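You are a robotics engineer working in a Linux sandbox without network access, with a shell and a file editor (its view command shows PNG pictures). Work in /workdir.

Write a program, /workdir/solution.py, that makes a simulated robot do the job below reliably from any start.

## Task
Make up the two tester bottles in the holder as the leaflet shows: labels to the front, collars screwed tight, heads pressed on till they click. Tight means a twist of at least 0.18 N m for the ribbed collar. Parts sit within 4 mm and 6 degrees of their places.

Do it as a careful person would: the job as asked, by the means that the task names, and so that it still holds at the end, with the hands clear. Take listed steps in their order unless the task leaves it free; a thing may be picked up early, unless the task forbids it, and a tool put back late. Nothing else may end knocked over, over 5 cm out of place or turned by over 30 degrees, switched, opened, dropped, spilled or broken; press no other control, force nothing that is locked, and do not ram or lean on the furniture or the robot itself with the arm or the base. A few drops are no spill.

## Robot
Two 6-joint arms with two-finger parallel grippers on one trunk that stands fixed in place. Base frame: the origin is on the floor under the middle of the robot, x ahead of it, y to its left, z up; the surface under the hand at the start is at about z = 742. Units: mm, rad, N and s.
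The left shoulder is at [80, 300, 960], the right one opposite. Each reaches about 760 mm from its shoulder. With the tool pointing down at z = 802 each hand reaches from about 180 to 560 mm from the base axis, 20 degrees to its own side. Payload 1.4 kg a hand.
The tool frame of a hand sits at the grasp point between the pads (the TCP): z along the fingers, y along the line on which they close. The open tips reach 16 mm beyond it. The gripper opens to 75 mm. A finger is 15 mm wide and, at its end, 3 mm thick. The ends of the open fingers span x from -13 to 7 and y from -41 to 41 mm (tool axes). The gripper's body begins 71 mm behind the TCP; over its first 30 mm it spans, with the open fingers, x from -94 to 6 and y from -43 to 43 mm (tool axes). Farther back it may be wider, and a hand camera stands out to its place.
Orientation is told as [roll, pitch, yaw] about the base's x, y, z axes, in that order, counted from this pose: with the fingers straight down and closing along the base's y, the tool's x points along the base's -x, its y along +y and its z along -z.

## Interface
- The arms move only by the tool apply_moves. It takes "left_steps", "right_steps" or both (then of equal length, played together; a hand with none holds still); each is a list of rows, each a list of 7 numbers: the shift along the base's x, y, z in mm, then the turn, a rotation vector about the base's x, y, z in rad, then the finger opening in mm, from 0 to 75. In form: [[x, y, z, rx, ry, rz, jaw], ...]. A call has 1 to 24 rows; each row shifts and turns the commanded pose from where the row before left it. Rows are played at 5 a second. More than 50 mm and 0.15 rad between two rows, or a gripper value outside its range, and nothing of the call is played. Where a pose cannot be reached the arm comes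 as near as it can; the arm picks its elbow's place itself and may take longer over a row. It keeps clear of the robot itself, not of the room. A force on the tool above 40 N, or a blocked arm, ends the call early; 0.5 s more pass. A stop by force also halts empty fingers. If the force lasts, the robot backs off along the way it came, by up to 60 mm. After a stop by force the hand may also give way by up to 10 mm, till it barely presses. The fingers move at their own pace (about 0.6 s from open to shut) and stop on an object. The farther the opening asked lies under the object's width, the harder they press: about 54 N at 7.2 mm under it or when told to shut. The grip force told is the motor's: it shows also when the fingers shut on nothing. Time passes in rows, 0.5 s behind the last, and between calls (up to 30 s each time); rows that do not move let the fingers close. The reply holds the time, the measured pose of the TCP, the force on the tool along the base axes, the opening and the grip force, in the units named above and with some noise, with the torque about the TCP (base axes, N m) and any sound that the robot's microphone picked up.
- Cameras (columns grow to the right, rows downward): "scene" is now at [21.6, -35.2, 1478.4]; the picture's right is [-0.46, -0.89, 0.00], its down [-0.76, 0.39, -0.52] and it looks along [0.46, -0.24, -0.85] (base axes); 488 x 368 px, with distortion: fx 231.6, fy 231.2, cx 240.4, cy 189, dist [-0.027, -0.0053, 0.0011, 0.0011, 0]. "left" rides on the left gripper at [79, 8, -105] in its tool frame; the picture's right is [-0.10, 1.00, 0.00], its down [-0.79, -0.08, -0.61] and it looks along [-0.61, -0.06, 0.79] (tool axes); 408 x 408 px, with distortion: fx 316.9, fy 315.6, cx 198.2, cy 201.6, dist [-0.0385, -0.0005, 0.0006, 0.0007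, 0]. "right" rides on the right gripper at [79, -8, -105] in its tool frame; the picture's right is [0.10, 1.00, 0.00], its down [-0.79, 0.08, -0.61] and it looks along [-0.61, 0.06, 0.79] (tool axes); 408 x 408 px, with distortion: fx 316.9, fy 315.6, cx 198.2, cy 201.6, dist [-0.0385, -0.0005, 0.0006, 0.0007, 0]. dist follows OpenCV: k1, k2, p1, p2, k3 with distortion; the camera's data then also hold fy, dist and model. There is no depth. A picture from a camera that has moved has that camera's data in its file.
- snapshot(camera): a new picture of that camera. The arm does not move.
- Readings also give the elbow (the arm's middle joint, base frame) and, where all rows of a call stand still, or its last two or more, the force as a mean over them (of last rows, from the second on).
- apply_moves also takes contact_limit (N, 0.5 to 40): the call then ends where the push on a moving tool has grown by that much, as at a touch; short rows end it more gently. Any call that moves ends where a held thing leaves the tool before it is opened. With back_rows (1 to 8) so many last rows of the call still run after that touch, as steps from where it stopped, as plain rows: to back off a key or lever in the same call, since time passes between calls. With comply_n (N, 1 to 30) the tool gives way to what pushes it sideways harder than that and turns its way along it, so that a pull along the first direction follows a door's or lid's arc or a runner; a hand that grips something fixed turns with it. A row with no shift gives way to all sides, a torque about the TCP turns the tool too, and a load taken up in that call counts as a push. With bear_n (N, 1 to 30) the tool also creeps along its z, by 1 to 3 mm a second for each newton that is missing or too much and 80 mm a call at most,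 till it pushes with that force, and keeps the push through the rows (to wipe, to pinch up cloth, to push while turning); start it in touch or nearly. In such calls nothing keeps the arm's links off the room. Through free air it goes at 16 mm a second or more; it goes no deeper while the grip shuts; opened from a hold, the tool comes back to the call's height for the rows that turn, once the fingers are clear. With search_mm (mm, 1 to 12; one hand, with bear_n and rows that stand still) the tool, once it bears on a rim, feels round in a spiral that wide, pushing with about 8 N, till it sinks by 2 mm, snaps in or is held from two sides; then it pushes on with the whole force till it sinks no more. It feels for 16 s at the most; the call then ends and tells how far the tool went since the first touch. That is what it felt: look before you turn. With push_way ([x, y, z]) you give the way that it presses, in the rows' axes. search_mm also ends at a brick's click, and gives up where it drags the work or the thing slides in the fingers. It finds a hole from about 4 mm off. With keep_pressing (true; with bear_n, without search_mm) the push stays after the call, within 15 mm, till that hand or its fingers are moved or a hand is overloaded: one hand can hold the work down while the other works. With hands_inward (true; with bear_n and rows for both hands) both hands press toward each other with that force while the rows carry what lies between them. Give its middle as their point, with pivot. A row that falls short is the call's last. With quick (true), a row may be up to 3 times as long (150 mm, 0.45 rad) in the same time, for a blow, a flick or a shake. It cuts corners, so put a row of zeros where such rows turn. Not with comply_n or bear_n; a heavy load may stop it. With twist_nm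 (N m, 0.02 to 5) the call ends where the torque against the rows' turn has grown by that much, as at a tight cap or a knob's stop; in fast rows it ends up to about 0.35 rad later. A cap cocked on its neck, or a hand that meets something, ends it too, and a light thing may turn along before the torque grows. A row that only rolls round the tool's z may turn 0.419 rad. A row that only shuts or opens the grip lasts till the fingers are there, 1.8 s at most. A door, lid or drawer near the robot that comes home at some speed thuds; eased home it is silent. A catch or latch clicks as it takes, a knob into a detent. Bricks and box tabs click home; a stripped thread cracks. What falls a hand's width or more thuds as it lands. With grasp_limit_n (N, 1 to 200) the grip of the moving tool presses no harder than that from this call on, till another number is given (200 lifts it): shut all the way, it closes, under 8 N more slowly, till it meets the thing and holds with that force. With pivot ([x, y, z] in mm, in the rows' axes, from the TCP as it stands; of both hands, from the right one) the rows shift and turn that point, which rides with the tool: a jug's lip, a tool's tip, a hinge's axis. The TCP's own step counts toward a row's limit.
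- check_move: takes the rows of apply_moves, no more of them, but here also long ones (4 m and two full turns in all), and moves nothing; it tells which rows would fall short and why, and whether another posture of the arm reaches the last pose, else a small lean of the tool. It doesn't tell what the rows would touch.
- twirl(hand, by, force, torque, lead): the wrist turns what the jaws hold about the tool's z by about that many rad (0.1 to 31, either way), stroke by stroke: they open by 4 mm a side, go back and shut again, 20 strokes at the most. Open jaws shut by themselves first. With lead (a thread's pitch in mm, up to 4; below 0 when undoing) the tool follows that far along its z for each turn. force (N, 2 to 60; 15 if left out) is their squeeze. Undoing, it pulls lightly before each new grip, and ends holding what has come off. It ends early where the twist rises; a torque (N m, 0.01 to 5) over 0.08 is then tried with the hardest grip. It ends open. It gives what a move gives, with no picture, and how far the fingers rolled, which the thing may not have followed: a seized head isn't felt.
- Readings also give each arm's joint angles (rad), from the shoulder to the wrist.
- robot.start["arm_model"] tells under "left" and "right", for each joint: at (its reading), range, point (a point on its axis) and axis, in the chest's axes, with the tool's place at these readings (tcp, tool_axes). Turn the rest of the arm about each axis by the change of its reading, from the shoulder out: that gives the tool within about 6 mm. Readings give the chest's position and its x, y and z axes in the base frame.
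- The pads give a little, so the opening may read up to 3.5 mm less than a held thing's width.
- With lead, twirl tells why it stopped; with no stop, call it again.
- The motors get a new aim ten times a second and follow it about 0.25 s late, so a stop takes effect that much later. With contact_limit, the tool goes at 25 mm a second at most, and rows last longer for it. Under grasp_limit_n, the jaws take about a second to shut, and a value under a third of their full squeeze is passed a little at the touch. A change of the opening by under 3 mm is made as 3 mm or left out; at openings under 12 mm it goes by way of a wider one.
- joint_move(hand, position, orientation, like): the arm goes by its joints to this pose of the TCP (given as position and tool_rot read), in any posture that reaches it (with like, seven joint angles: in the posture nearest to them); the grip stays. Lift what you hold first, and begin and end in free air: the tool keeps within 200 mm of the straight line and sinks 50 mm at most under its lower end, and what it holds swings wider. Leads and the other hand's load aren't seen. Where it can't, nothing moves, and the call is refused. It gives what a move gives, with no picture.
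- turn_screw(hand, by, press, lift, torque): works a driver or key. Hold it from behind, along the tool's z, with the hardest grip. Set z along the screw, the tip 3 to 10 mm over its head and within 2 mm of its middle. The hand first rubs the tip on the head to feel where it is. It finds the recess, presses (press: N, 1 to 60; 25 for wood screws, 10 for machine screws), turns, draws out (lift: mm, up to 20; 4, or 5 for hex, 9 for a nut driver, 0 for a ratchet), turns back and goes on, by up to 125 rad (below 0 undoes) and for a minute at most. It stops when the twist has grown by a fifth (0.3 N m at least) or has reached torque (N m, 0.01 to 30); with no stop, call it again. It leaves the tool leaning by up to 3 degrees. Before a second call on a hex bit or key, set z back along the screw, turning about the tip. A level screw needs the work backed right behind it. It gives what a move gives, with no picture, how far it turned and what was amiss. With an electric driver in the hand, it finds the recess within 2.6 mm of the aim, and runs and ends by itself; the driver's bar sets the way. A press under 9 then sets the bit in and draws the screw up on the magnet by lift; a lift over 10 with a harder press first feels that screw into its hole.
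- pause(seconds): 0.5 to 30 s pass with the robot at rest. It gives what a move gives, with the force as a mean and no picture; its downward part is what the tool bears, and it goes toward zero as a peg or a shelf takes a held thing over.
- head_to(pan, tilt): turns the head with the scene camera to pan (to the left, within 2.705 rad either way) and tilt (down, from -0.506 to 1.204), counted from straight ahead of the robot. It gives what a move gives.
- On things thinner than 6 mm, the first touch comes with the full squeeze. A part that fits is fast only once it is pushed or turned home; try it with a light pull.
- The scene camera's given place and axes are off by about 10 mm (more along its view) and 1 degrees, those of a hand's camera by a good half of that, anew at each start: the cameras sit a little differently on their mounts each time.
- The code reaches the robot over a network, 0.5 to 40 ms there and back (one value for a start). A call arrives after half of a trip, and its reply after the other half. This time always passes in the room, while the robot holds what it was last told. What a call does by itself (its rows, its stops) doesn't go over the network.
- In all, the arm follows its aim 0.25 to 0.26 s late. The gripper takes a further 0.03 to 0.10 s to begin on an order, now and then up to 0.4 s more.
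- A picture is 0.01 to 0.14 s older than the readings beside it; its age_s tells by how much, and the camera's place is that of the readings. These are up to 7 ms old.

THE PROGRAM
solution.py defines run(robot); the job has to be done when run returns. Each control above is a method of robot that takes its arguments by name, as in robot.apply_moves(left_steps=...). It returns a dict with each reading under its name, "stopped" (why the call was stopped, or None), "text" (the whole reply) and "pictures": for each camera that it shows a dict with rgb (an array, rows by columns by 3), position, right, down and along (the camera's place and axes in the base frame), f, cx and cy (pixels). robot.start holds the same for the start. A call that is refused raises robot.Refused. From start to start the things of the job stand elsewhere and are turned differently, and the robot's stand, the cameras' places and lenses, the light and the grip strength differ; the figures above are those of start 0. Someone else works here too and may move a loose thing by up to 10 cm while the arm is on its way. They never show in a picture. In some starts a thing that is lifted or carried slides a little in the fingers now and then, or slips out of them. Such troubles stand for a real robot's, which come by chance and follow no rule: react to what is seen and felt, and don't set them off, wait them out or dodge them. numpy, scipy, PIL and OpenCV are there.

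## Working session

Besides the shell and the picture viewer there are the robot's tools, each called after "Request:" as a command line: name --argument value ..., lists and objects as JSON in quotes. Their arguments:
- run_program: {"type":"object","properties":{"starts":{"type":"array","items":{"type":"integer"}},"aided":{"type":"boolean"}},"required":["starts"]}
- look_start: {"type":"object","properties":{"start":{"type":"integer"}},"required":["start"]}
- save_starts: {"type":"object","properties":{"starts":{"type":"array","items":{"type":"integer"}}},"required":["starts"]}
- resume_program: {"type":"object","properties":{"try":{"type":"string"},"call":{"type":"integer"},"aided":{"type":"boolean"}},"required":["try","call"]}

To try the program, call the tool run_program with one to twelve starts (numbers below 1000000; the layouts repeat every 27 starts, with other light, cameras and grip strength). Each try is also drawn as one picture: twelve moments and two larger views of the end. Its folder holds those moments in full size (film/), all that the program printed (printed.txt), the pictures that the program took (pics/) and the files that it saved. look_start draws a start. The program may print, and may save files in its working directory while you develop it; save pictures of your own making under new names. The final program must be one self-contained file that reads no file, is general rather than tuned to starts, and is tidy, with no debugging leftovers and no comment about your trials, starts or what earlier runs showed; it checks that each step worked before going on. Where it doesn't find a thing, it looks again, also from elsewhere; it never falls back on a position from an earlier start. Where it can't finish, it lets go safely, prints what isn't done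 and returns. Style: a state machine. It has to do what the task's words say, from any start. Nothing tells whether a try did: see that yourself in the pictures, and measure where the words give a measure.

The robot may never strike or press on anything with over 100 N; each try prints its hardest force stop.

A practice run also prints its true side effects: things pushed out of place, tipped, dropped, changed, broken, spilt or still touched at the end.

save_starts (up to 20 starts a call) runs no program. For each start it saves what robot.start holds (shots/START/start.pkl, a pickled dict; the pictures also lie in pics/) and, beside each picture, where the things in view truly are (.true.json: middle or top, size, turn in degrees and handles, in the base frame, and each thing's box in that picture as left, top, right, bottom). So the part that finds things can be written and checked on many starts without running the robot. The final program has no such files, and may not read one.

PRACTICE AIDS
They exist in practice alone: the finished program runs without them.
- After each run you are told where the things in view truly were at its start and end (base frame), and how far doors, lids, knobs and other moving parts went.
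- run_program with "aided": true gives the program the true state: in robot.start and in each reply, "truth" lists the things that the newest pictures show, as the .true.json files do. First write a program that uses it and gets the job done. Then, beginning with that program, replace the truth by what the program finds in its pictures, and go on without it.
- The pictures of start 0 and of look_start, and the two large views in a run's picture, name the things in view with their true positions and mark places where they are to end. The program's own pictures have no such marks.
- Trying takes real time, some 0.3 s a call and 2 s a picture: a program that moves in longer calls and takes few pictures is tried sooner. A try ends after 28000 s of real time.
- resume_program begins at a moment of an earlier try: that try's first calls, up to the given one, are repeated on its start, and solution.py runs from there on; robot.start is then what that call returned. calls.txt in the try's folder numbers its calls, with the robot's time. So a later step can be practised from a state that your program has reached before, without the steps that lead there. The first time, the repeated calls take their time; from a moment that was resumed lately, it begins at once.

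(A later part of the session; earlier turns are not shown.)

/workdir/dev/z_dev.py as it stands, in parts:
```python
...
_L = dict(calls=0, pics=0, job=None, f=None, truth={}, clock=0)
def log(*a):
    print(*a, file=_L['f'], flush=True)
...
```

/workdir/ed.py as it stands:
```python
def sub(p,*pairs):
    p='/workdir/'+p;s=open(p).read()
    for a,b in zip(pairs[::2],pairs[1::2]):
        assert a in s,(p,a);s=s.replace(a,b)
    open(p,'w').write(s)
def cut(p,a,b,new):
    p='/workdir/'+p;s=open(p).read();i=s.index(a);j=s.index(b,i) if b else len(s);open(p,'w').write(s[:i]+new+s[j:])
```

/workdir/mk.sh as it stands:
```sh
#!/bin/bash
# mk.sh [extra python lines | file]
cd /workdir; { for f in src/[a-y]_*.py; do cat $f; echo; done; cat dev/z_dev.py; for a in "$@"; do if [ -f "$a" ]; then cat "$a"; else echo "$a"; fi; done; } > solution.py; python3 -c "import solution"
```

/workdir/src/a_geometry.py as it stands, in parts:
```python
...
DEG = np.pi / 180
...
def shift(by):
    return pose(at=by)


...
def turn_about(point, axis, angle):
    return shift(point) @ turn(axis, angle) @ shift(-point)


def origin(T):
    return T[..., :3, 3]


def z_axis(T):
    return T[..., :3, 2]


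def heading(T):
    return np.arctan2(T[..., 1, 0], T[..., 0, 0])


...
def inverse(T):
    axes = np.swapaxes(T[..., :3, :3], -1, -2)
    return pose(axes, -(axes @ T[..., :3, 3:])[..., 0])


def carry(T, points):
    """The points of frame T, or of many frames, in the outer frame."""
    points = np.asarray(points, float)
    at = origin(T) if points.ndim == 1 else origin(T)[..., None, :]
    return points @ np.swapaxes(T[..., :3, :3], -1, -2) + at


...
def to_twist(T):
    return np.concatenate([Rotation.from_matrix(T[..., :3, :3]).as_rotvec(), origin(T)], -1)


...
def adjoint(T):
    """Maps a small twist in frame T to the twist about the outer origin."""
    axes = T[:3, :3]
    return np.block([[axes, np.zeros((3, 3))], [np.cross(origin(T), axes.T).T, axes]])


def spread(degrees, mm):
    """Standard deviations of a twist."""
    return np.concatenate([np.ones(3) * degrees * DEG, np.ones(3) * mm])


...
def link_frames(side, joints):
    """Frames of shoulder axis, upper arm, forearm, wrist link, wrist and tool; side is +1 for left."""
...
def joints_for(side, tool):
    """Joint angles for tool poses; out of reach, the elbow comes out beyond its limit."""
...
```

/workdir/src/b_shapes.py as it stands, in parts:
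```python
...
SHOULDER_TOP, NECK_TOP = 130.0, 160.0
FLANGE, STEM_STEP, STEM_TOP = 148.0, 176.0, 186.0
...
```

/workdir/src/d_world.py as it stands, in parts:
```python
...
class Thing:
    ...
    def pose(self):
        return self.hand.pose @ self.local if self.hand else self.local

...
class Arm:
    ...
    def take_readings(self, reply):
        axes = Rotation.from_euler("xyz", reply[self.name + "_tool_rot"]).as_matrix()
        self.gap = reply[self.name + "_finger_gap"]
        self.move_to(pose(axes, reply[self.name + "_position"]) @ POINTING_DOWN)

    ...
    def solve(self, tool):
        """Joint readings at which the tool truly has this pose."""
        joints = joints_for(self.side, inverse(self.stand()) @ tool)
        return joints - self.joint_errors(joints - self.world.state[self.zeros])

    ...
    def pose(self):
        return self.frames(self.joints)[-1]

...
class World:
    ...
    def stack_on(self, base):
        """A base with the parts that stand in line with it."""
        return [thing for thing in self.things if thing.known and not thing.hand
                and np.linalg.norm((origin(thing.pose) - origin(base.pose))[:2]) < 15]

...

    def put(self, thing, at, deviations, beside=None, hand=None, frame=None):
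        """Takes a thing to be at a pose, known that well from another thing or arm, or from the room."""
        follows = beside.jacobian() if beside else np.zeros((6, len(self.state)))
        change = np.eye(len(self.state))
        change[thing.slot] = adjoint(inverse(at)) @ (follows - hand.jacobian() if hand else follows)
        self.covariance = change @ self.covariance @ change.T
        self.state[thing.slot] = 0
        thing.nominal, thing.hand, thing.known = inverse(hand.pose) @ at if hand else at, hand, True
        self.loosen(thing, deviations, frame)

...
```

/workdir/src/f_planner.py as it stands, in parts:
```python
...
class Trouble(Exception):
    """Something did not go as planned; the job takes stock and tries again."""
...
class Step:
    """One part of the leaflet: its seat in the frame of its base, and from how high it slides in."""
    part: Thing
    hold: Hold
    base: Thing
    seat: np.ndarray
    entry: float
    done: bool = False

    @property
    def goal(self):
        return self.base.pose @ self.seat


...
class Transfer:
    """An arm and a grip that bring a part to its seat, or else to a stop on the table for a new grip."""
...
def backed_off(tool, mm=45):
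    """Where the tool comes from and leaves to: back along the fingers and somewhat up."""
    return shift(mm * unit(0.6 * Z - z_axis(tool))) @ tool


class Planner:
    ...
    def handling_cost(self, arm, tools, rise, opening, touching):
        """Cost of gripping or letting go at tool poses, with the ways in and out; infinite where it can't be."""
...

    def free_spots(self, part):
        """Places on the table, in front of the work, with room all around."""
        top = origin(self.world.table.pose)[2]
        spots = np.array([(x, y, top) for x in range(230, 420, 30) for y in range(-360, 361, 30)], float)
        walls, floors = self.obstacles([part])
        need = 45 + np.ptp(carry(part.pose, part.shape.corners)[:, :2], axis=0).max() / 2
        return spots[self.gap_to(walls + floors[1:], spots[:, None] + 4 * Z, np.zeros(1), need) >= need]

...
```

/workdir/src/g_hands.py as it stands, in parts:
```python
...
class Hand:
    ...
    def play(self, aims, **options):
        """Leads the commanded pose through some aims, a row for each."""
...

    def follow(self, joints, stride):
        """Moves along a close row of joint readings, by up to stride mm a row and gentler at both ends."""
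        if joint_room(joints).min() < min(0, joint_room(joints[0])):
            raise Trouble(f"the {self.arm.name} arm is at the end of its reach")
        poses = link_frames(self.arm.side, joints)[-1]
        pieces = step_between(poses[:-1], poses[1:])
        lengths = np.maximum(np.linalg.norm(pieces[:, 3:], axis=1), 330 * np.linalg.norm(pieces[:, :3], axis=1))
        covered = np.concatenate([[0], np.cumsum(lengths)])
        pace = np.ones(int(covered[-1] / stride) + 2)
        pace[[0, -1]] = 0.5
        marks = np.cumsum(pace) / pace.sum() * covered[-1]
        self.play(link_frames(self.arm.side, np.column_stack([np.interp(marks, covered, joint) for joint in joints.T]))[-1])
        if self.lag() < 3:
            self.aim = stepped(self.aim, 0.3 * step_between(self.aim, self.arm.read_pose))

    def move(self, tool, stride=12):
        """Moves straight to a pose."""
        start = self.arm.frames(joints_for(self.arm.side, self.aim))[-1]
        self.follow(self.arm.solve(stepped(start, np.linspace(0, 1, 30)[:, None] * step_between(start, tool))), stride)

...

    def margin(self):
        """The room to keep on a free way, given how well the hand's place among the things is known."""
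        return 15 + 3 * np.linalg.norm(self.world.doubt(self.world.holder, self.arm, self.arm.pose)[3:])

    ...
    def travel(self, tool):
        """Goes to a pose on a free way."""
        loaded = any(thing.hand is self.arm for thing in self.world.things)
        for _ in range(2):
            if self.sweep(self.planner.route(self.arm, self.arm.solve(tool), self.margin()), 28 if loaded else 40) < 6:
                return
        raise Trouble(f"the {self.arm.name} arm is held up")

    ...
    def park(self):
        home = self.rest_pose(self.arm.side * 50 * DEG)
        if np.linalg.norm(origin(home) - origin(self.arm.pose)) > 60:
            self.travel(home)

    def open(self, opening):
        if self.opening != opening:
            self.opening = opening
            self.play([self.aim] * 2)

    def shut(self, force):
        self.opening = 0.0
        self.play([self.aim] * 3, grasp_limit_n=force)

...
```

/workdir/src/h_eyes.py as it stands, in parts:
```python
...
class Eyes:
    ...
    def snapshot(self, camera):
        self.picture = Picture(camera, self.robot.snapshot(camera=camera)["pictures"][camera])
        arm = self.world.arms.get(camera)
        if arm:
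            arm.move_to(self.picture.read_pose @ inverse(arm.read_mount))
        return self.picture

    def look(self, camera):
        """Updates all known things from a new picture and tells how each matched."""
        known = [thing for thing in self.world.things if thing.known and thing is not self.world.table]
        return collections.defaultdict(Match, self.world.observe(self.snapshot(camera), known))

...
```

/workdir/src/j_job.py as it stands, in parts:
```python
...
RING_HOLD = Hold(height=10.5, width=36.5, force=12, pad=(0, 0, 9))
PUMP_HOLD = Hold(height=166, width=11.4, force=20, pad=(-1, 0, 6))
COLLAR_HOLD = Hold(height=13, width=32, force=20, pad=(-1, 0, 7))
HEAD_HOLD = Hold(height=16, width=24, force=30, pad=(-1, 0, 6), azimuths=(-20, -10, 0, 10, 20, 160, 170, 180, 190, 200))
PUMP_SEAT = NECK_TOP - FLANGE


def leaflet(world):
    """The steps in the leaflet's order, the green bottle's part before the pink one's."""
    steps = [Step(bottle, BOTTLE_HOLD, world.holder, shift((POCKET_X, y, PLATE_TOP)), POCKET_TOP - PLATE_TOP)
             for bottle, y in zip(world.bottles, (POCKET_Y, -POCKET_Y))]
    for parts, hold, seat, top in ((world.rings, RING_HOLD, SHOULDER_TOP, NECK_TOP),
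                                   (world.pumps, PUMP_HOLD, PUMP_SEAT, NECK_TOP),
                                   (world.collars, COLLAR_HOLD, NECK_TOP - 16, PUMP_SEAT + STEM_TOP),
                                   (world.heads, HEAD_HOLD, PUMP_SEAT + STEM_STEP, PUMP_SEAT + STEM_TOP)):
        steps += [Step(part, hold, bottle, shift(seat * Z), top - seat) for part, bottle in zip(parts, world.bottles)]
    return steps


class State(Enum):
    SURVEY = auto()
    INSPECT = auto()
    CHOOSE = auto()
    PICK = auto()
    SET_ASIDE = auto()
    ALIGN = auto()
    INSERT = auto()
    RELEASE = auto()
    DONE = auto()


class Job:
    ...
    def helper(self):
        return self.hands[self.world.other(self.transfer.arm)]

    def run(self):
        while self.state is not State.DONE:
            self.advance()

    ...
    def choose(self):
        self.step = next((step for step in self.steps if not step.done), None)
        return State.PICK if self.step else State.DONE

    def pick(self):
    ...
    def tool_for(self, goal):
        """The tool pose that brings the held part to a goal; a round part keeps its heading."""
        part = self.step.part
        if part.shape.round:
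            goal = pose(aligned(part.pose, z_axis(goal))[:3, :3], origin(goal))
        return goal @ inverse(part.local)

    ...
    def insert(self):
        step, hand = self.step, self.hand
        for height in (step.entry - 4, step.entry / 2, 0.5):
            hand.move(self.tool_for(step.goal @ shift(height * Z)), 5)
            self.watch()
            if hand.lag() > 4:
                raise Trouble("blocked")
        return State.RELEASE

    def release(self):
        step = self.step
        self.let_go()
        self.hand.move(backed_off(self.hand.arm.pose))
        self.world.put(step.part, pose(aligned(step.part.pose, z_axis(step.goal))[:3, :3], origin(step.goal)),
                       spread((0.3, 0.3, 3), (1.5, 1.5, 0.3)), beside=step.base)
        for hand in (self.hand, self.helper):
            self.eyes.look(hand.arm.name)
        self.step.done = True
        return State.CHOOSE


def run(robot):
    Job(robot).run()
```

```bash
cd /workdir && d=$(ls -d runs/* | tail -1); echo $d; grep -E "^(S|yaw|!!|Trace)|\{'[^gt]" $d/log.txt | sed -E 's/ +/ /g' | cut -c1-260 | head -90
```

```text
runs/013_start3
S tot20 a-20 Fz0.5 M0.08 g31.3/16.3 [(-89.0, 841.0), (-151.0, 922.0)]
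S open [(-89.0, 841.0), (-150.0, 922.0)]
S tot109 a-20 Fz0.1 M0.08 g30.3/32.7 [(-91.0, 841.0), (120.0, 921.0)]
S open [(-91.0, 841.0), (120.0, 921.0)]
S tot199 a-19 Fz-0.2 M0.04 g31.0/30.9 [(-90.0, 842.0), (30.0, 921.0)]
S open [(-90.0, 841.0), (30.0, 920.0)]
S tot288 a-20 Fz-0.1 M0.1 g30.1/33.2 [(-91.0, 841.0), (-59.0, 920.0)]
S open [(-91.0, 841.0), (-59.0, 919.0)]
S tot378 a-20 Fz2.3 M0.1 g31.2/31.7 [(-91.0, 841.0), (-149.0, 919.0)]
S open [(-91.0, 841.0), (-149.0, 919.0)]
S tot467 a-19 Fz0.6 M0.06 g30.1/29.9 [(-91.0, 841.0), (122.0, 918.0)]
S open [(-90.0, 841.0), (122.0, 918.0)]
S tot557 a-20 Fz0.0 M0.1 g31.2/31.4 [(-91.0, 841.0), (32.0, 917.0)]
S open [(-91.0, 841.0), (32.0, 917.0)]
S tot647 a-20 Fz0.1 M0.1 g30.0/30.6 [(-91.0, 841.0), (-57.0, 916.0)]
S open [(-91.0, 841.0), (-57.0, 916.0)]
!! Trouble the right arm stopped in row 21 (right hand): the torque grew by the amount asked; the commanded pose is now the measured one
S tot725 a-8 Fz0.2 M-0.01 g31.2/30.9 0.12 [(-90.0, 841.0), (-136.0, 916.0)]
S open [(-90.0, 841.0), (-136.0, 916.0)]
!! Trouble the right arm stopped in row 3 (right hand): the torque grew by the amount asked; the commanded pose is now the measured one
S tot727 a68 Fz0.8 M-0.02 g30.9/32.9 0.12 [(-88.0, 841.0), (-138.0, 916.0)]
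S open [(-88.0, 841.0), (-138.0, 916.0)]
!! Trouble the right arm stopped in row 3 (right hand): the torque grew by the amount asked; the commanded pose is now the measured one
S tot730 a67 Fz0.2 M-0.02 g30.8/32.3 0.18 [(-88.0, 841.0), (-141.0, 916.0)]
S open [(-88.0, 841.0), (-141.0, 916.0)]
!! Trouble the right arm stopped in row 3 (right hand): the torque grew by the amount asked; the commanded pose is now the measured one
S tot736 a64 Fz-1.1 M0.0 g30.9/31.6 0.18 [(-90.0, 841.0), (-141.0, 916.0)]
S open [(-90.0, 841.0), (-141.0, 916.0)]
!! Trouble the right arm stopped in row 3 (right hand): the torque grew by the amount asked; the commanded pose is now the measured one
S tot739 a67 Fz0.1 M-0.03 g30.4/30.0 0.25 [(-89.0, 841.0), (-144.0, 916.0)]
S open [(-89.0, 841.0), (-144.0, 916.0)]
!! Trouble the right arm stopped in row 3 (right hand): the torque grew by the amount asked; the commanded pose is now the measured one
S tot742 a67 Fz-0.4 M-0.02 g30.1/32.4 0.25 [(-88.0, 841.0), (-146.0, 916.0)]
S open [(-88.0, 841.0), (-146.0, 916.0)]
!! Trouble the right arm stopped in row 3 (right hand): the torque grew by the amount asked; the commanded pose is now the measured one
S tot746 a66 Fz0.1 M0.0 g30.0/31.5 0.3 [(-89.0, 841.0), (-149.0, 916.0)]
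S open [(-89.0, 841.0), (-149.0, 916.0)]
!! Trouble the right arm stopped in row 3 (right hand): the torque grew by the amount asked; the commanded pose is now the measured one
S tot750 a66 Fz0.1 M-0.02 g30.0/29.6 0.3 [(-89.0, 841.0), (-150.0, 916.0)]
S open [(-89.0, 841.0), (-150.0, 916.0)]
!! Trouble the right arm stopped in row 10 (right hand): the torque grew by the amount asked; the commanded pose is now the measured one
S tot781 a39 Fz0.2 M0.04 g30.0/29.4 0.4 [(-90.0, 841.0), (-177.0, 916.0)]
S open [(-90.0, 841.0), (-177.0, 916.0)]
!! Trouble the right arm stopped in row 3 (right hand): the torque grew by the amount asked; the commanded pose is now the measured one
S tot784 a67 Fz0.5 M-0.02 g31.0/31.7 0.5 [(-89.0, 841.0), (-166.0, 916.0)]
S open [(-88.0, 841.0), (-159.0, 916.0)]
```

```bash
cd /workdir && tail -32 runs/013_start3/log.txt | sed -E 's/ +/ /g' | cut -c1-280; grep -ciE "sound|crack|click|hear" runs/01[0-3]*/log.txt; tail -12 runs/013_start3/calls.txt
```

```text
S tot742 a67 Fz-0.4 M-0.02 g30.1/32.4 0.25 [(-88.0, 841.0), (-146.0, 916.0)]
 c371 t475 r n2 d[0. 0. 0.] r[0. 0. 0.] j48 -> [446.1 -36.2 923.8] F[1.4 1. 0.6] M[-0.02, -0.06, 0.04] g48.1/0.2 
S open [(-88.0, 841.0), (-146.0, 916.0)]
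 c373 t476 r n1 d[1.4 0. 0.8] r[-0.1 0.2 2.6] j48 -> [446.4 -37.2 924.8] F[-7.9 -3.1 -2.4] M[0.0, -0.05, -0.01] g48.1/0.0 
 c374 t477 r n3 d[0. 0. 0.] r[0. 0. 0.] j0 {'grasp_limit_n': 35} -> [446.3 -37.1 924.6] F[1.2 1.5 0.5] M[0.01, 0.04, 0.0] g30.0/31.4 
 c375 t478 r n23 d[-1.6 3.9 -1.7] r[ -1.2 0.1 -90. ] j0 {'twist_nm': 0.3} -> [445.2 -36.6 924.6] F[-4.6 -2.2 0.1] M[0.01, 0.0, 0.0] g30.0/31.5 stopped in row 3 (right hand): the torque grew by the amount asked; the commanded pose is now the measured one 
!! Trouble the right arm stopped in row 3 (right hand): the torque grew by the amount asked; the commanded pose is now the measured one
S tot746 a66 Fz0.1 M0.0 g30.0/31.5 0.3 [(-89.0, 841.0), (-149.0, 916.0)]
 c377 t480 r n2 d[0. 0. 0.] r[0. 0. 0.] j48 -> [445.3 -36.2 924.7] F[-1.5 -0.7 -1.4] M[0.04, -0.02, 0.02] g48.0/0.0 
S open [(-89.0, 841.0), (-149.0, 916.0)]
 c379 t480 r n1 d[ 1.1 0. -0.7] r[-0.2 0.1 3.9] j48 -> [445.7 -36.2 924. ] F[-4.9 -1.9 -0.4] M[-0.05, -0.05, -0.03] g48.0/0.0 
 c380 t482 r n3 d[0. 0. 0.] r[0. 0. 0.] j0 {'grasp_limit_n': 35} -> [445.9 -36. 923.8] F[3.3 2.5 2.3] M[-0.04, -0.03, -0.02] g30.1/30.1 
 c381 t483 r n23 d[-1.6 3.9 -1.7] r[ -1.2 0.1 -90. ] j0 {'twist_nm': 0.3} -> [444.5 -35. 923.9] F[-4.7 -1.6 0.1] M[0.03, 0.0, -0.02] g30.0/29.6 stopped in row 3 (right hand): the torque grew by the amount asked; the commanded pose is now the measured one 
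!! Trouble the right arm stopped in row 3 (right hand): the torque grew by the amount asked; the commanded pose is now the measured one
S tot750 a66 Fz0.1 M-0.02 g30.0/29.6 0.3 [(-89.0, 841.0), (-150.0, 916.0)]
 c383 t484 r n2 d[0. 0. 0.] r[0. 0. 0.] j48 -> [445.4 -34.8 924.5] F[-3.6 -0.5 -0.1] M[0.01, 0.0, 0.02] g48.0/0.1 
S open [(-89.0, 841.0), (-150.0, 916.0)]
 c385 t485 r n1 d[ 1.8 -1.6 -0.1] r[-0.5 0.2 3.9] j48 -> [446.9 -36.1 923.5] F[-5.1 -2.5 -1.2] M[-0.01, 0.01, -0.03] g48.0/0.1 
 c386 t487 r n3 d[0. 0. 0.] r[0. 0. 0.] j0 {'grasp_limit_n': 35} -> [446.5 -36.2 923.5] F[3. 2.5 0.2] M[-0.05, -0.02, -0.02] g30.1/30.4 
 c387 t490 r n23 d[-1.6 3.9 -1.7] r[ -1.2 0.1 -90. ] j0 {'twist_nm': 0.4} -> [444.5 -34.4 923.3] F[-2.8 -1.5 0.2] M[0.01, -0.04, 0.04] g30.0/29.4 stopped in row 10 (right hand): the torque grew by the amount asked; the commanded pose is now the measured one 
!! Trouble the right arm stopped in row 10 (right hand): the torque grew by the amount asked; the commanded pose is now the measured one
S tot781 a39 Fz0.2 M0.04 g30.0/29.4 0.4 [(-90.0, 841.0), (-177.0, 916.0)]
 c389 t491 r n2 d[0. 0. 0.] r[0. 0. 0.] j48 -> [445.3 -34.4 923.5] F[-2.7 -1. -1. ] M[0.01, -0.02, 0.04] g48.0/0.1 
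S open [(-90.0, 841.0), (-177.0, 916.0)]
 c391 t492 r n4 d[ 1.8 -2.2 0.3] r[-0.2 0.5 31.2] j48 -> [447. -37.5 923.7] F[-5.9 -2.1 -2.4] M[0.03, -0.05, -0.04] g48.0/0.0 
 c392 t494 r n3 d[0. 0. 0.] r[0. 0. 0.] j0 {'grasp_limit_n': 35} -> [447. -37.5 922.8] F[-2.3 -0.6 -0.3] M[0.03, -0.04, 0.0] g31.2/31.5 
 c393 t495 r n23 d[-1.6 3.9 -1.7] r[ -1.2 0.1 -90. ] j0 {'twist_nm': 0.5} -> [445.2 -36.8 922.5] F[-4.3 -1.8 0.5] M[0.03, -0.05, -0.02] g31.0/31.7 stopped in row 3 (right hand): the torque grew by the amount asked; the commanded pose is now the measured one 
!! Trouble the right arm stopped in row 3 (right hand): the torque grew by the amount asked; the commanded pose is now the measured one
S tot784 a67 Fz0.5 M-0.02 g31.0/31.7 0.5 [(-89.0, 841.0), (-166.0, 916.0)]
 c395 t496 r n2 d[0. 0. 0.] r[0. 0. 0.] j48 -> [445.3 -37.6 922. ] F[1.6 0.3 1.4] M[-0.02, 0.04, 0.0] g48.1/0.0 
S open [(-88.0, 841.0), (-159.0, 916.0)]
end calls396 pics36 cpu1
runs/010_start3/log.txt:0
runs/011_start3/log.txt:0
runs/012_start3/log.txt:0
runs/013_start3/log.txt:0
385 484.8 s apply_moves
386 486.9 s apply_moves
387 489.5 s apply_moves
388 489.5 s snapshot
389 490.6 s apply_moves
390 490.6 s snapshot
391 491.9 s apply_moves
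392 493.8 s apply_moves
393 494.9 s apply_moves
394 494.9 s snapshot
395 496.0 s apply_moves
396 496.0 s snapshot
```

```bash
cd /workdir && cat > dev/e6.py <<'E'
RESUME='/workdir/runs/009_start3/st/c286_INSERT.job'
def EXPERIMENT(job):
    st,h,w=job.step,job.hand,job.world;arm=h.arm;_L['calls']=396
    base=job.tool_for(st.goal@shift(6*Z));c=origin(st.goal)
    arm.take_readings(job.robot.start);h.aim=arm.read_pose;h.opening=48
    dz=origin(arm.pose)[2]-origin(base)[2]+2
    def now(): return to_twist(arm.pose@inverse(base))[2]/DEG
    def go(a1,deg,**o):
        a0=now();n=int(abs(a1-a0)/deg)+3
        J=arm.solve(np.array([shift(dz*Z)@turn_about(c,Z,a*DEG)@base for a in np.linspace(a0,a1,n)]))
        h.play(link_frames(arm.side,J[1:])[-1],**o)
    def tr():
        job.eyes.snapshot('left');return [x['yaw'] for x in _L['truth'] if abs(x['centre'][1]+33)<10 and x['name'][:7] in('green b','ribbed ')]
    job.robot.pause(seconds=10);log('S paused',tr())
    for th,hi,f,sp in [(.4,70,35,3),(.4,60,35,3),(.4,66,35,3),(.4,52,35,3),(.4,70,35,1.5),(.4,58,35,1.5),(.5,70,200,1.5),(.5,60,200,1.5),(.7,70,200,3),(.9,70,200,3),(1.2,70,200,3),(1.5,70,200,3)]:
        go(hi,8);h.shut(f);a=tr();g=arm.gap
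        try: go(0,sp,twist_nm=th);s='free'
        except Trouble as e: s='stop'
        b=tr();g2=arm.gap;n=now();h.open(48);c2=tr();job.robot.pause(seconds=3)
        log('S',th,f,sp,s,'turned',round(hi-n),'gap',g,g2,a,b,c2,tr())
E
./mk.sh dev/e6.py
```

```text
(no output)
```

Request:
resume_program --try "013_start3" --call 396 --aided true

```text
start 3: the program ran to its end; ended at 630 s after 112 calls; force stops 0; side effects: none; picture: runs/014_start3/film.png
truly, at the start (base frame, mm): green bottle middle [513.0, 99.0, 837.0], turned -90.0 degrees; green neck ring middle [457.0, 159.0, 763.0], turned 156.0 degrees; pump middle [523.0, -308.0, 862.0], turned -90.0 degrees; pink bottle middle [513.0, 199.0, 837.0], turned -90.0 degrees; pink neck ring middle [415.0, 93.0, 763.0], turned -1.0 degrees; ribbed collar middle [435.0, -264.0, 767.0], turned -90.0 degrees; pump head middle [422.0, -366.0, 768.0], turned -90.0 degrees; ribbed collar middle [435.0, -316.0, 767.0], turned -90.0 degrees; pump head middle [421.0, -416.0, 768.0], turned -90.0 degrees; pump board middle [475.0, -343.0, 833.0], turned -90.0 degrees; bottle board middle [473.0, 149.0, 753.0], turned -90.0 degrees; bottle holder middle [443.0, -83.0, 775.0], turned -89.0 degrees; orange towel middle [667.0, 377.0, 775.0], its own corners [[717.0, 260.0, 750.0], [622.0, 385.0, 752.0], [707.0, 418.0, 786.0], [704.0, 301.0, 791.0]], 17% lying open; teal t-shirt middle [704.0, -541.0, 777.0], its own corners (two of the hem, then the upper outer ends) [[768.0, -558.0, 750.0], [737.0, -471.0, 750.0], [706.0, -445.0, 750.0], [750.0, -622.0, 750.0]], the middle of its top edge [604.0, -523.0, 751.0], 20% lying open; tester leaflet middle [751.0, -16.0, 881.0], turned -90.0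 degrees
truly, at the end (base frame, mm): green bottle middle [447.0, -34.0, 841.0], turned -91.0 degrees; green neck ring middle [447.0, -34.0, 895.0], turned 110.0 degrees; pump middle [448.0, -34.0, 866.0], turned -44.0 degrees; pink bottle middle [449.0, -133.0, 841.0], turned -89.0 degrees; pink neck ring middle [448.0, -133.0, 895.0], turned -31.0 degrees; pump middle [448.0, -133.0, 866.0], turned -60.0 degrees; ribbed collar middle [435.0, -264.0, 767.0], turned -90.0 degrees; pump head middle [422.0, -366.0, 768.0], turned -90.0 degrees; ribbed collar middle [447.0, -34.0, 916.0], turned 160.0 degrees; pump head middle [421.0, -416.0, 768.0], turned -90.0 degrees; bottle holder middle [443.0, -84.0, 775.0], turned -89.0 degrees; bottle board middle [473.0, 149.0, 753.0], turned -90.0 degrees; tester leaflet middle [751.0, -16.0, 881.0], turned -90.0 degrees; pump board middle [475.0, -343.0, 833.0], turned -90.0 degrees
```

```bash
cd /workdir && d=$(ls -d runs/* | tail -1); echo $d; grep -E "^(S|Trace)" $d/log.txt | sed -E 's/ +/ /g' | cut -c1-260; grep -iE "sound|crack|click|hear|leant" $d/log.txt | cut -c1-300; grep -m1 pause $d/log.txt | cut -c1-700
```

```text
runs/014_start3
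S paused [-88.0, -159.0]
S 0.4 35 3 stop turned 16 gap 31.0 30.0 [-88.0, -159.0] [-90.0, -162.0] [-90.0, -162.0] [-90.0, -162.0]
S 0.4 35 3 stop turned 5 gap 30.4 30.0 [-90.0, -162.0] [-90.0, -162.0] [-90.0, -162.0] [-90.0, -162.0]
S 0.4 35 3 stop turned 18 gap 30.9 30.0 [-90.0, -161.0] [-89.0, -168.0] [-89.0, -168.0] [-89.0, -168.0]
S 0.4 35 3 stop turned 12 gap 30.1 30.1 [-90.0, -168.0] [-90.0, -177.0] [-91.0, -178.0] [-91.0, -178.0]
S 0.4 35 1.5 stop turned 1 gap 30.4 30.4 [-91.0, -178.0] [-91.0, -178.0] [-90.0, -177.0] [-90.0, -177.0]
S 0.4 35 1.5 stop turned 2 gap 31.2 31.2 [-90.0, -176.0] [-91.0, -178.0] [-91.0, -178.0] [-91.0, -178.0]
S 0.5 200 1.5 stop turned 1 gap 30.4 30.4 [-90.0, -177.0] [-91.0, -178.0] [-91.0, -178.0] [-91.0, -178.0]
S 0.5 200 1.5 stop turned 1 gap 31.0 31.0 [-90.0, -177.0] [-91.0, -178.0] [-90.0, -177.0] [-90.0, -177.0]
S 0.7 200 3 stop turned 2 gap 30.4 30.4 [-90.0, -177.0] [-90.0, -178.0] [-90.0, -178.0] [-90.0, -178.0]
S 0.9 200 3 stop turned 2 gap 30.3 30.4 [-90.0, -177.0] [-89.0, -177.0] [-90.0, -177.0] [-90.0, -177.0]
S 1.2 200 3 free turned 69 gap 30.4 29.4 [-90.0, -177.0] [-90.0, 168.0] [-89.0, 170.0] [-89.0, 170.0]
S 1.5 200 3 free turned 66 gap 30.4 30.8 [-89.0, 170.0] [-92.0, 159.0] [-91.0, 160.0] [-91.0, 160.0]
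   c397 pause {'seconds': 10} {'stopped': None, 'clock': 506.5, 'left_position': [343.9, 40.1, 979.1], 'left_contact_force': [0.4, 0.2, -0.5], 'left_mean force': [0.1, -0.15, 0.11], 'left_moment': [0.0, -0.01, 0.01], 'left_finger_gap': 75.0, 'left_finger_force': 0.0, 'right_position': [445.2, -37.3, 922.2], 'right_contact_force': [1.8, 2.1, 0.1], 'right_mean force': [1.77, 1.15, 0.53], 'right_moment': [0.02, -0.02, 0.0], 'right_finger_gap': 48.1, 'right_finger_force': 0.0}
```

```bash
cd /workdir && python3 - <<'E'
from ed import *
sub('src/f_planner.py','''    """One part of the leaflet: its seat in the frame of its base, and from how high it slides in."""''',
'''    """One part of the leaflet: its seat in the frame of its base, from how high it slides in, and how
    far above the seat it rests until it is screwed or pressed home."""''',
'''    entry: float
    done: bool = False
''','''    entry: float
    proud: float = 0.0
    placed: bool = False
    done: bool = False
''',
'''    def free_spots(self, part):''','''    def stroke(self, step):
        """An arm and a row of grips, clockwise about the seat, with which a part is screwed on."""
        tools, options = shift(origin(step.goal)) @ step.hold.grips(range(10, 61, 10))[:, ::-1], []
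        for arm in self.world.arms.values():
            cost = self.handling_cost(arm, tools, step.proud, step.hold.opening, self.world.stack_on(step.base))
            for count in range(4, 13):
                windows = (np.arange(cost.shape[1])[:, None] + np.arange(count)) % cost.shape[1]
                total = cost[:, windows].max(-1) + 30 / count
                lean, first = np.unravel_index(total.argmin(), total.shape)
                options.append((total.min(), arm, tools[lean, windows[first]]))
        cost, arm, tools = min(options, key=lambda option: option[0])
        if not np.isfinite(cost):
            raise Trouble(f"no room to turn the {step.part.name}")
        return arm, tools

    def free_spots(self, part):''')
sub('src/g_hands.py','def follow(self, joints, stride):','def follow(self, joints, stride, **options):',
'for joint in joints.T]))[-1])','for joint in joints.T]))[-1], **options)',
'''    def margin(self):''','''    def twist(self, tools, torque):
        """Turns what is gripped along a row of poses; tells whether the twist rose to the torque."""
        try:
            self.follow(np.vstack([joints_for(self.arm.side, self.aim), self.arm.solve(tools[1:])]), 29, twist_nm=torque)
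        except Trouble:
            if "torque" not in (self.reply["stopped"] or ""):
                raise
            return True
        return False

    def margin(self):''')
sub('src/d_world.py','''    def put(self, thing, at''','''    def jostle(self, things, deviations, frame):
        """Admits that some things may have moved together."""
        into = np.zeros((len(self.state), 6))
        for thing in things:
            into[thing.slot] = adjoint(inverse(thing.pose) @ frame)
        self.covariance = self.covariance + into * deviations ** 2 @ into.T

    def put(self, thing, at''')
sub('src/j_job.py','''    for parts, hold, seat, top in ((world.rings, RING_HOLD, SHOULDER_TOP, NECK_TOP),
                                   (world.pumps, PUMP_HOLD, PUMP_SEAT, NECK_TOP),
                                   (world.collars, COLLAR_HOLD, NECK_TOP - 16, PUMP_SEAT + STEM_TOP),
                                   (world.heads, HEAD_HOLD, PUMP_SEAT + STEM_STEP, PUMP_SEAT + STEM_TOP)):
        steps += [Step(part, hold, bottle, shift(seat * Z), top - seat) for''','''    for parts, hold, seat, top, proud in ((world.rings, RING_HOLD, SHOULDER_TOP, NECK_TOP, 0),
                                          (world.pumps, PUMP_HOLD, PUMP_SEAT, NECK_TOP, 0),
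                                          (world.collars, COLLAR_HOLD, NECK_TOP - 15, PUMP_SEAT + STEM_TOP, THREAD_LENGTH),
                                          (world.heads, HEAD_HOLD, PUMP_SEAT + STEM_STEP, PUMP_SEAT + STEM_TOP, 3)):
        steps += [Step(part, hold, bottle, shift(seat * Z), top - seat, proud) for''',
'PUMP_SEAT = NECK_TOP - FLANGE\n','''PUMP_SEAT = NECK_TOP - FLANGE
THREAD_LENGTH, THREAD_PITCH = 6.0, 3.0
TIGHT, TIGHTENING_GRIP = 0.5, 45
''',
'    DONE = auto()','    TIGHTEN = auto()\n    PRESS = auto()\n    DONE = auto()',
'''        return State.PICK if self.step else State.DONE
''','''        if self.step and self.step.placed:
            return State.TIGHTEN if self.step.part in self.world.collars else State.PRESS
        return State.PICK if self.step else State.DONE
''',
'(step.entry - 4, step.entry / 2, 0.5)','(step.entry - 4, (step.entry + step.proud) / 2, step.proud + 0.5)',
'''z_axis(step.goal))[:3, :3], origin(step.goal)),
''','''z_axis(step.goal))[:3, :3], carry(step.goal, step.proud * Z)),
''',
'''        self.step.done = True
        return State.CHOOSE
''','''        step.placed, step.done = True, not step.proud
        return State.CHOOSE

    def tighten(self):
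        """Screws the collar down, stroke by stroke, until the twist rises."""
        step, world = self.step, self.world
        arm, tools = self.planner.stroke(step)
        grips, sunk = inverse(step.goal) @ tools, 0.0
        self.transfer = Transfer(arm, grips[0])
        hand, swept = self.hand, np.abs(np.unwrap(heading(tools)) - heading(tools[0]))
        self.helper.park()
        hand.travel(backed_off(shift(step.proud * Z) @ tools[0]))
        hand.open(step.hold.opening)
        self.eyes.look(arm.name)
        hand.move(shift(step.proud * Z) @ step.goal @ grips[0])
        self.eyes.look(arm.name)
        while sunk < 2.5 * THREAD_LENGTH:
            heights = np.maximum(step.proud - sunk - swept / (2 * np.pi) * THREAD_PITCH, 0)
            tools = shift(heights[:, None] * Z) @ step.goal @ grips
            if sunk:
                hand.follow(arm.solve(tools[::-1]), 45)
            hand.shut(TIGHTENING_GRIP)
            tight = hand.twist(shift(-0.7 * Z) @ tools, TIGHT)
            hand.open(step.hold.opening)
            if tight:
                break
            sunk += swept[-1] / (2 * np.pi) * THREAD_PITCH
        hand.move(backed_off(arm.pose))
        world.jostle(world.stack_on(step.base), spread((0.1, 0.1, 2), (1.5, 1.5, 0)), step.base.pose)
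        world.put(step.part, step.goal, spread((0.3, 0.3, 0), (0.4, 0.4, 2)), beside=step.base)
        self.eyes.look(arm.name)
        step.done = True
        return State.CHOOSE
''')
E
cat > dev/e7.py <<'E'
RESUME='/workdir/runs/009_start3/st/c286_INSERT.job'
STOP=lambda j,i: i==8 and j.state is State.INSERT
def EXPERIMENT(job):
    job.steps=leaflet(job.world);job.step=job.steps[6]
    for s in job.steps[:6]: s.done=s.placed=True
    job.run()
E
./mk.sh dev/e7.py
```

```text
(no output)
```

Request:
resume_program --try "009_start3" --call 286 --aided true

```text
start 3: the program ran to its end; ended at 615 s after 151 calls; force stops 0; side effects: tester head1 is still touched; picture: runs/015_start3/film.png
truly, at the start (base frame, mm): green bottle middle [513.0, 99.0, 837.0], turned -90.0 degrees; green neck ring middle [457.0, 159.0, 763.0], turned 156.0 degrees; pump middle [523.0, -308.0, 862.0], turned -90.0 degrees; pink bottle middle [513.0, 199.0, 837.0], turned -90.0 degrees; pink neck ring middle [415.0, 93.0, 763.0], turned -1.0 degrees; ribbed collar middle [435.0, -264.0, 767.0], turned -90.0 degrees; pump head middle [422.0, -366.0, 768.0], turned -90.0 degrees; ribbed collar middle [435.0, -316.0, 767.0], turned -90.0 degrees; pump head middle [421.0, -416.0, 768.0], turned -90.0 degrees; pump board middle [475.0, -343.0, 833.0], turned -90.0 degrees; bottle board middle [473.0, 149.0, 753.0], turned -90.0 degrees; bottle holder middle [443.0, -83.0, 775.0], turned -89.0 degrees; orange towel middle [667.0, 377.0, 775.0], its own corners [[717.0, 260.0, 750.0], [622.0, 385.0, 752.0], [707.0, 418.0, 786.0], [704.0, 301.0, 791.0]], 17% lying open; teal t-shirt middle [704.0, -541.0, 777.0], its own corners (two of the hem, then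 the upper outer ends) [[768.0, -558.0, 750.0], [737.0, -471.0, 750.0], [706.0, -445.0, 750.0], [750.0, -622.0, 750.0]], the middle of its top edge [604.0, -523.0, 751.0], 20% lying open; tester leaflet middle [751.0, -16.0, 881.0], turned -90.0 degrees
truly, at the end (base frame, mm): green bottle middle [447.0, -33.0, 841.0], turned -89.0 degrees; green neck ring middle [448.0, -33.0, 895.0], turned 124.0 degrees; pump middle [446.0, -33.0, 866.0], turned -44.0 degrees; pink bottle middle [449.0, -133.0, 841.0], turned -90.0 degrees; pink neck ring middle [449.0, -133.0, 895.0], turned -22.0 degrees; pump middle [450.0, -133.0, 866.0], turned -60.0 degrees; ribbed collar middle [449.0, -133.0, 916.0], turned -75.0 degrees; pump head middle [434.0, -32.0, 972.0], turned -89.0 degrees; ribbed collar middle [447.0, -33.0, 916.0], turned -124.0 degrees; pump head middle [421.0, -416.0, 768.0], turned -90.0 degrees; bottle holder middle [443.0, -83.0, 775.0], turned -89.0 degrees; bottle board middle [473.0, 149.0, 753.0], turned -90.0 degrees; tester leaflet middle [751.0, -16.0, 881.0], turned -90.0 degrees; pump board middle [475.0, -343.0, 833.0], turned -90.0 degrees; orange towel middle [667.0, 377.0, 775.0], its own corners [[717.0, 260.0, 750.0], [622.0, 385.0, 752.0], [707.0, 418.0, 786.0], [704.0, 301.0, 791.0]], 17% lying open
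```

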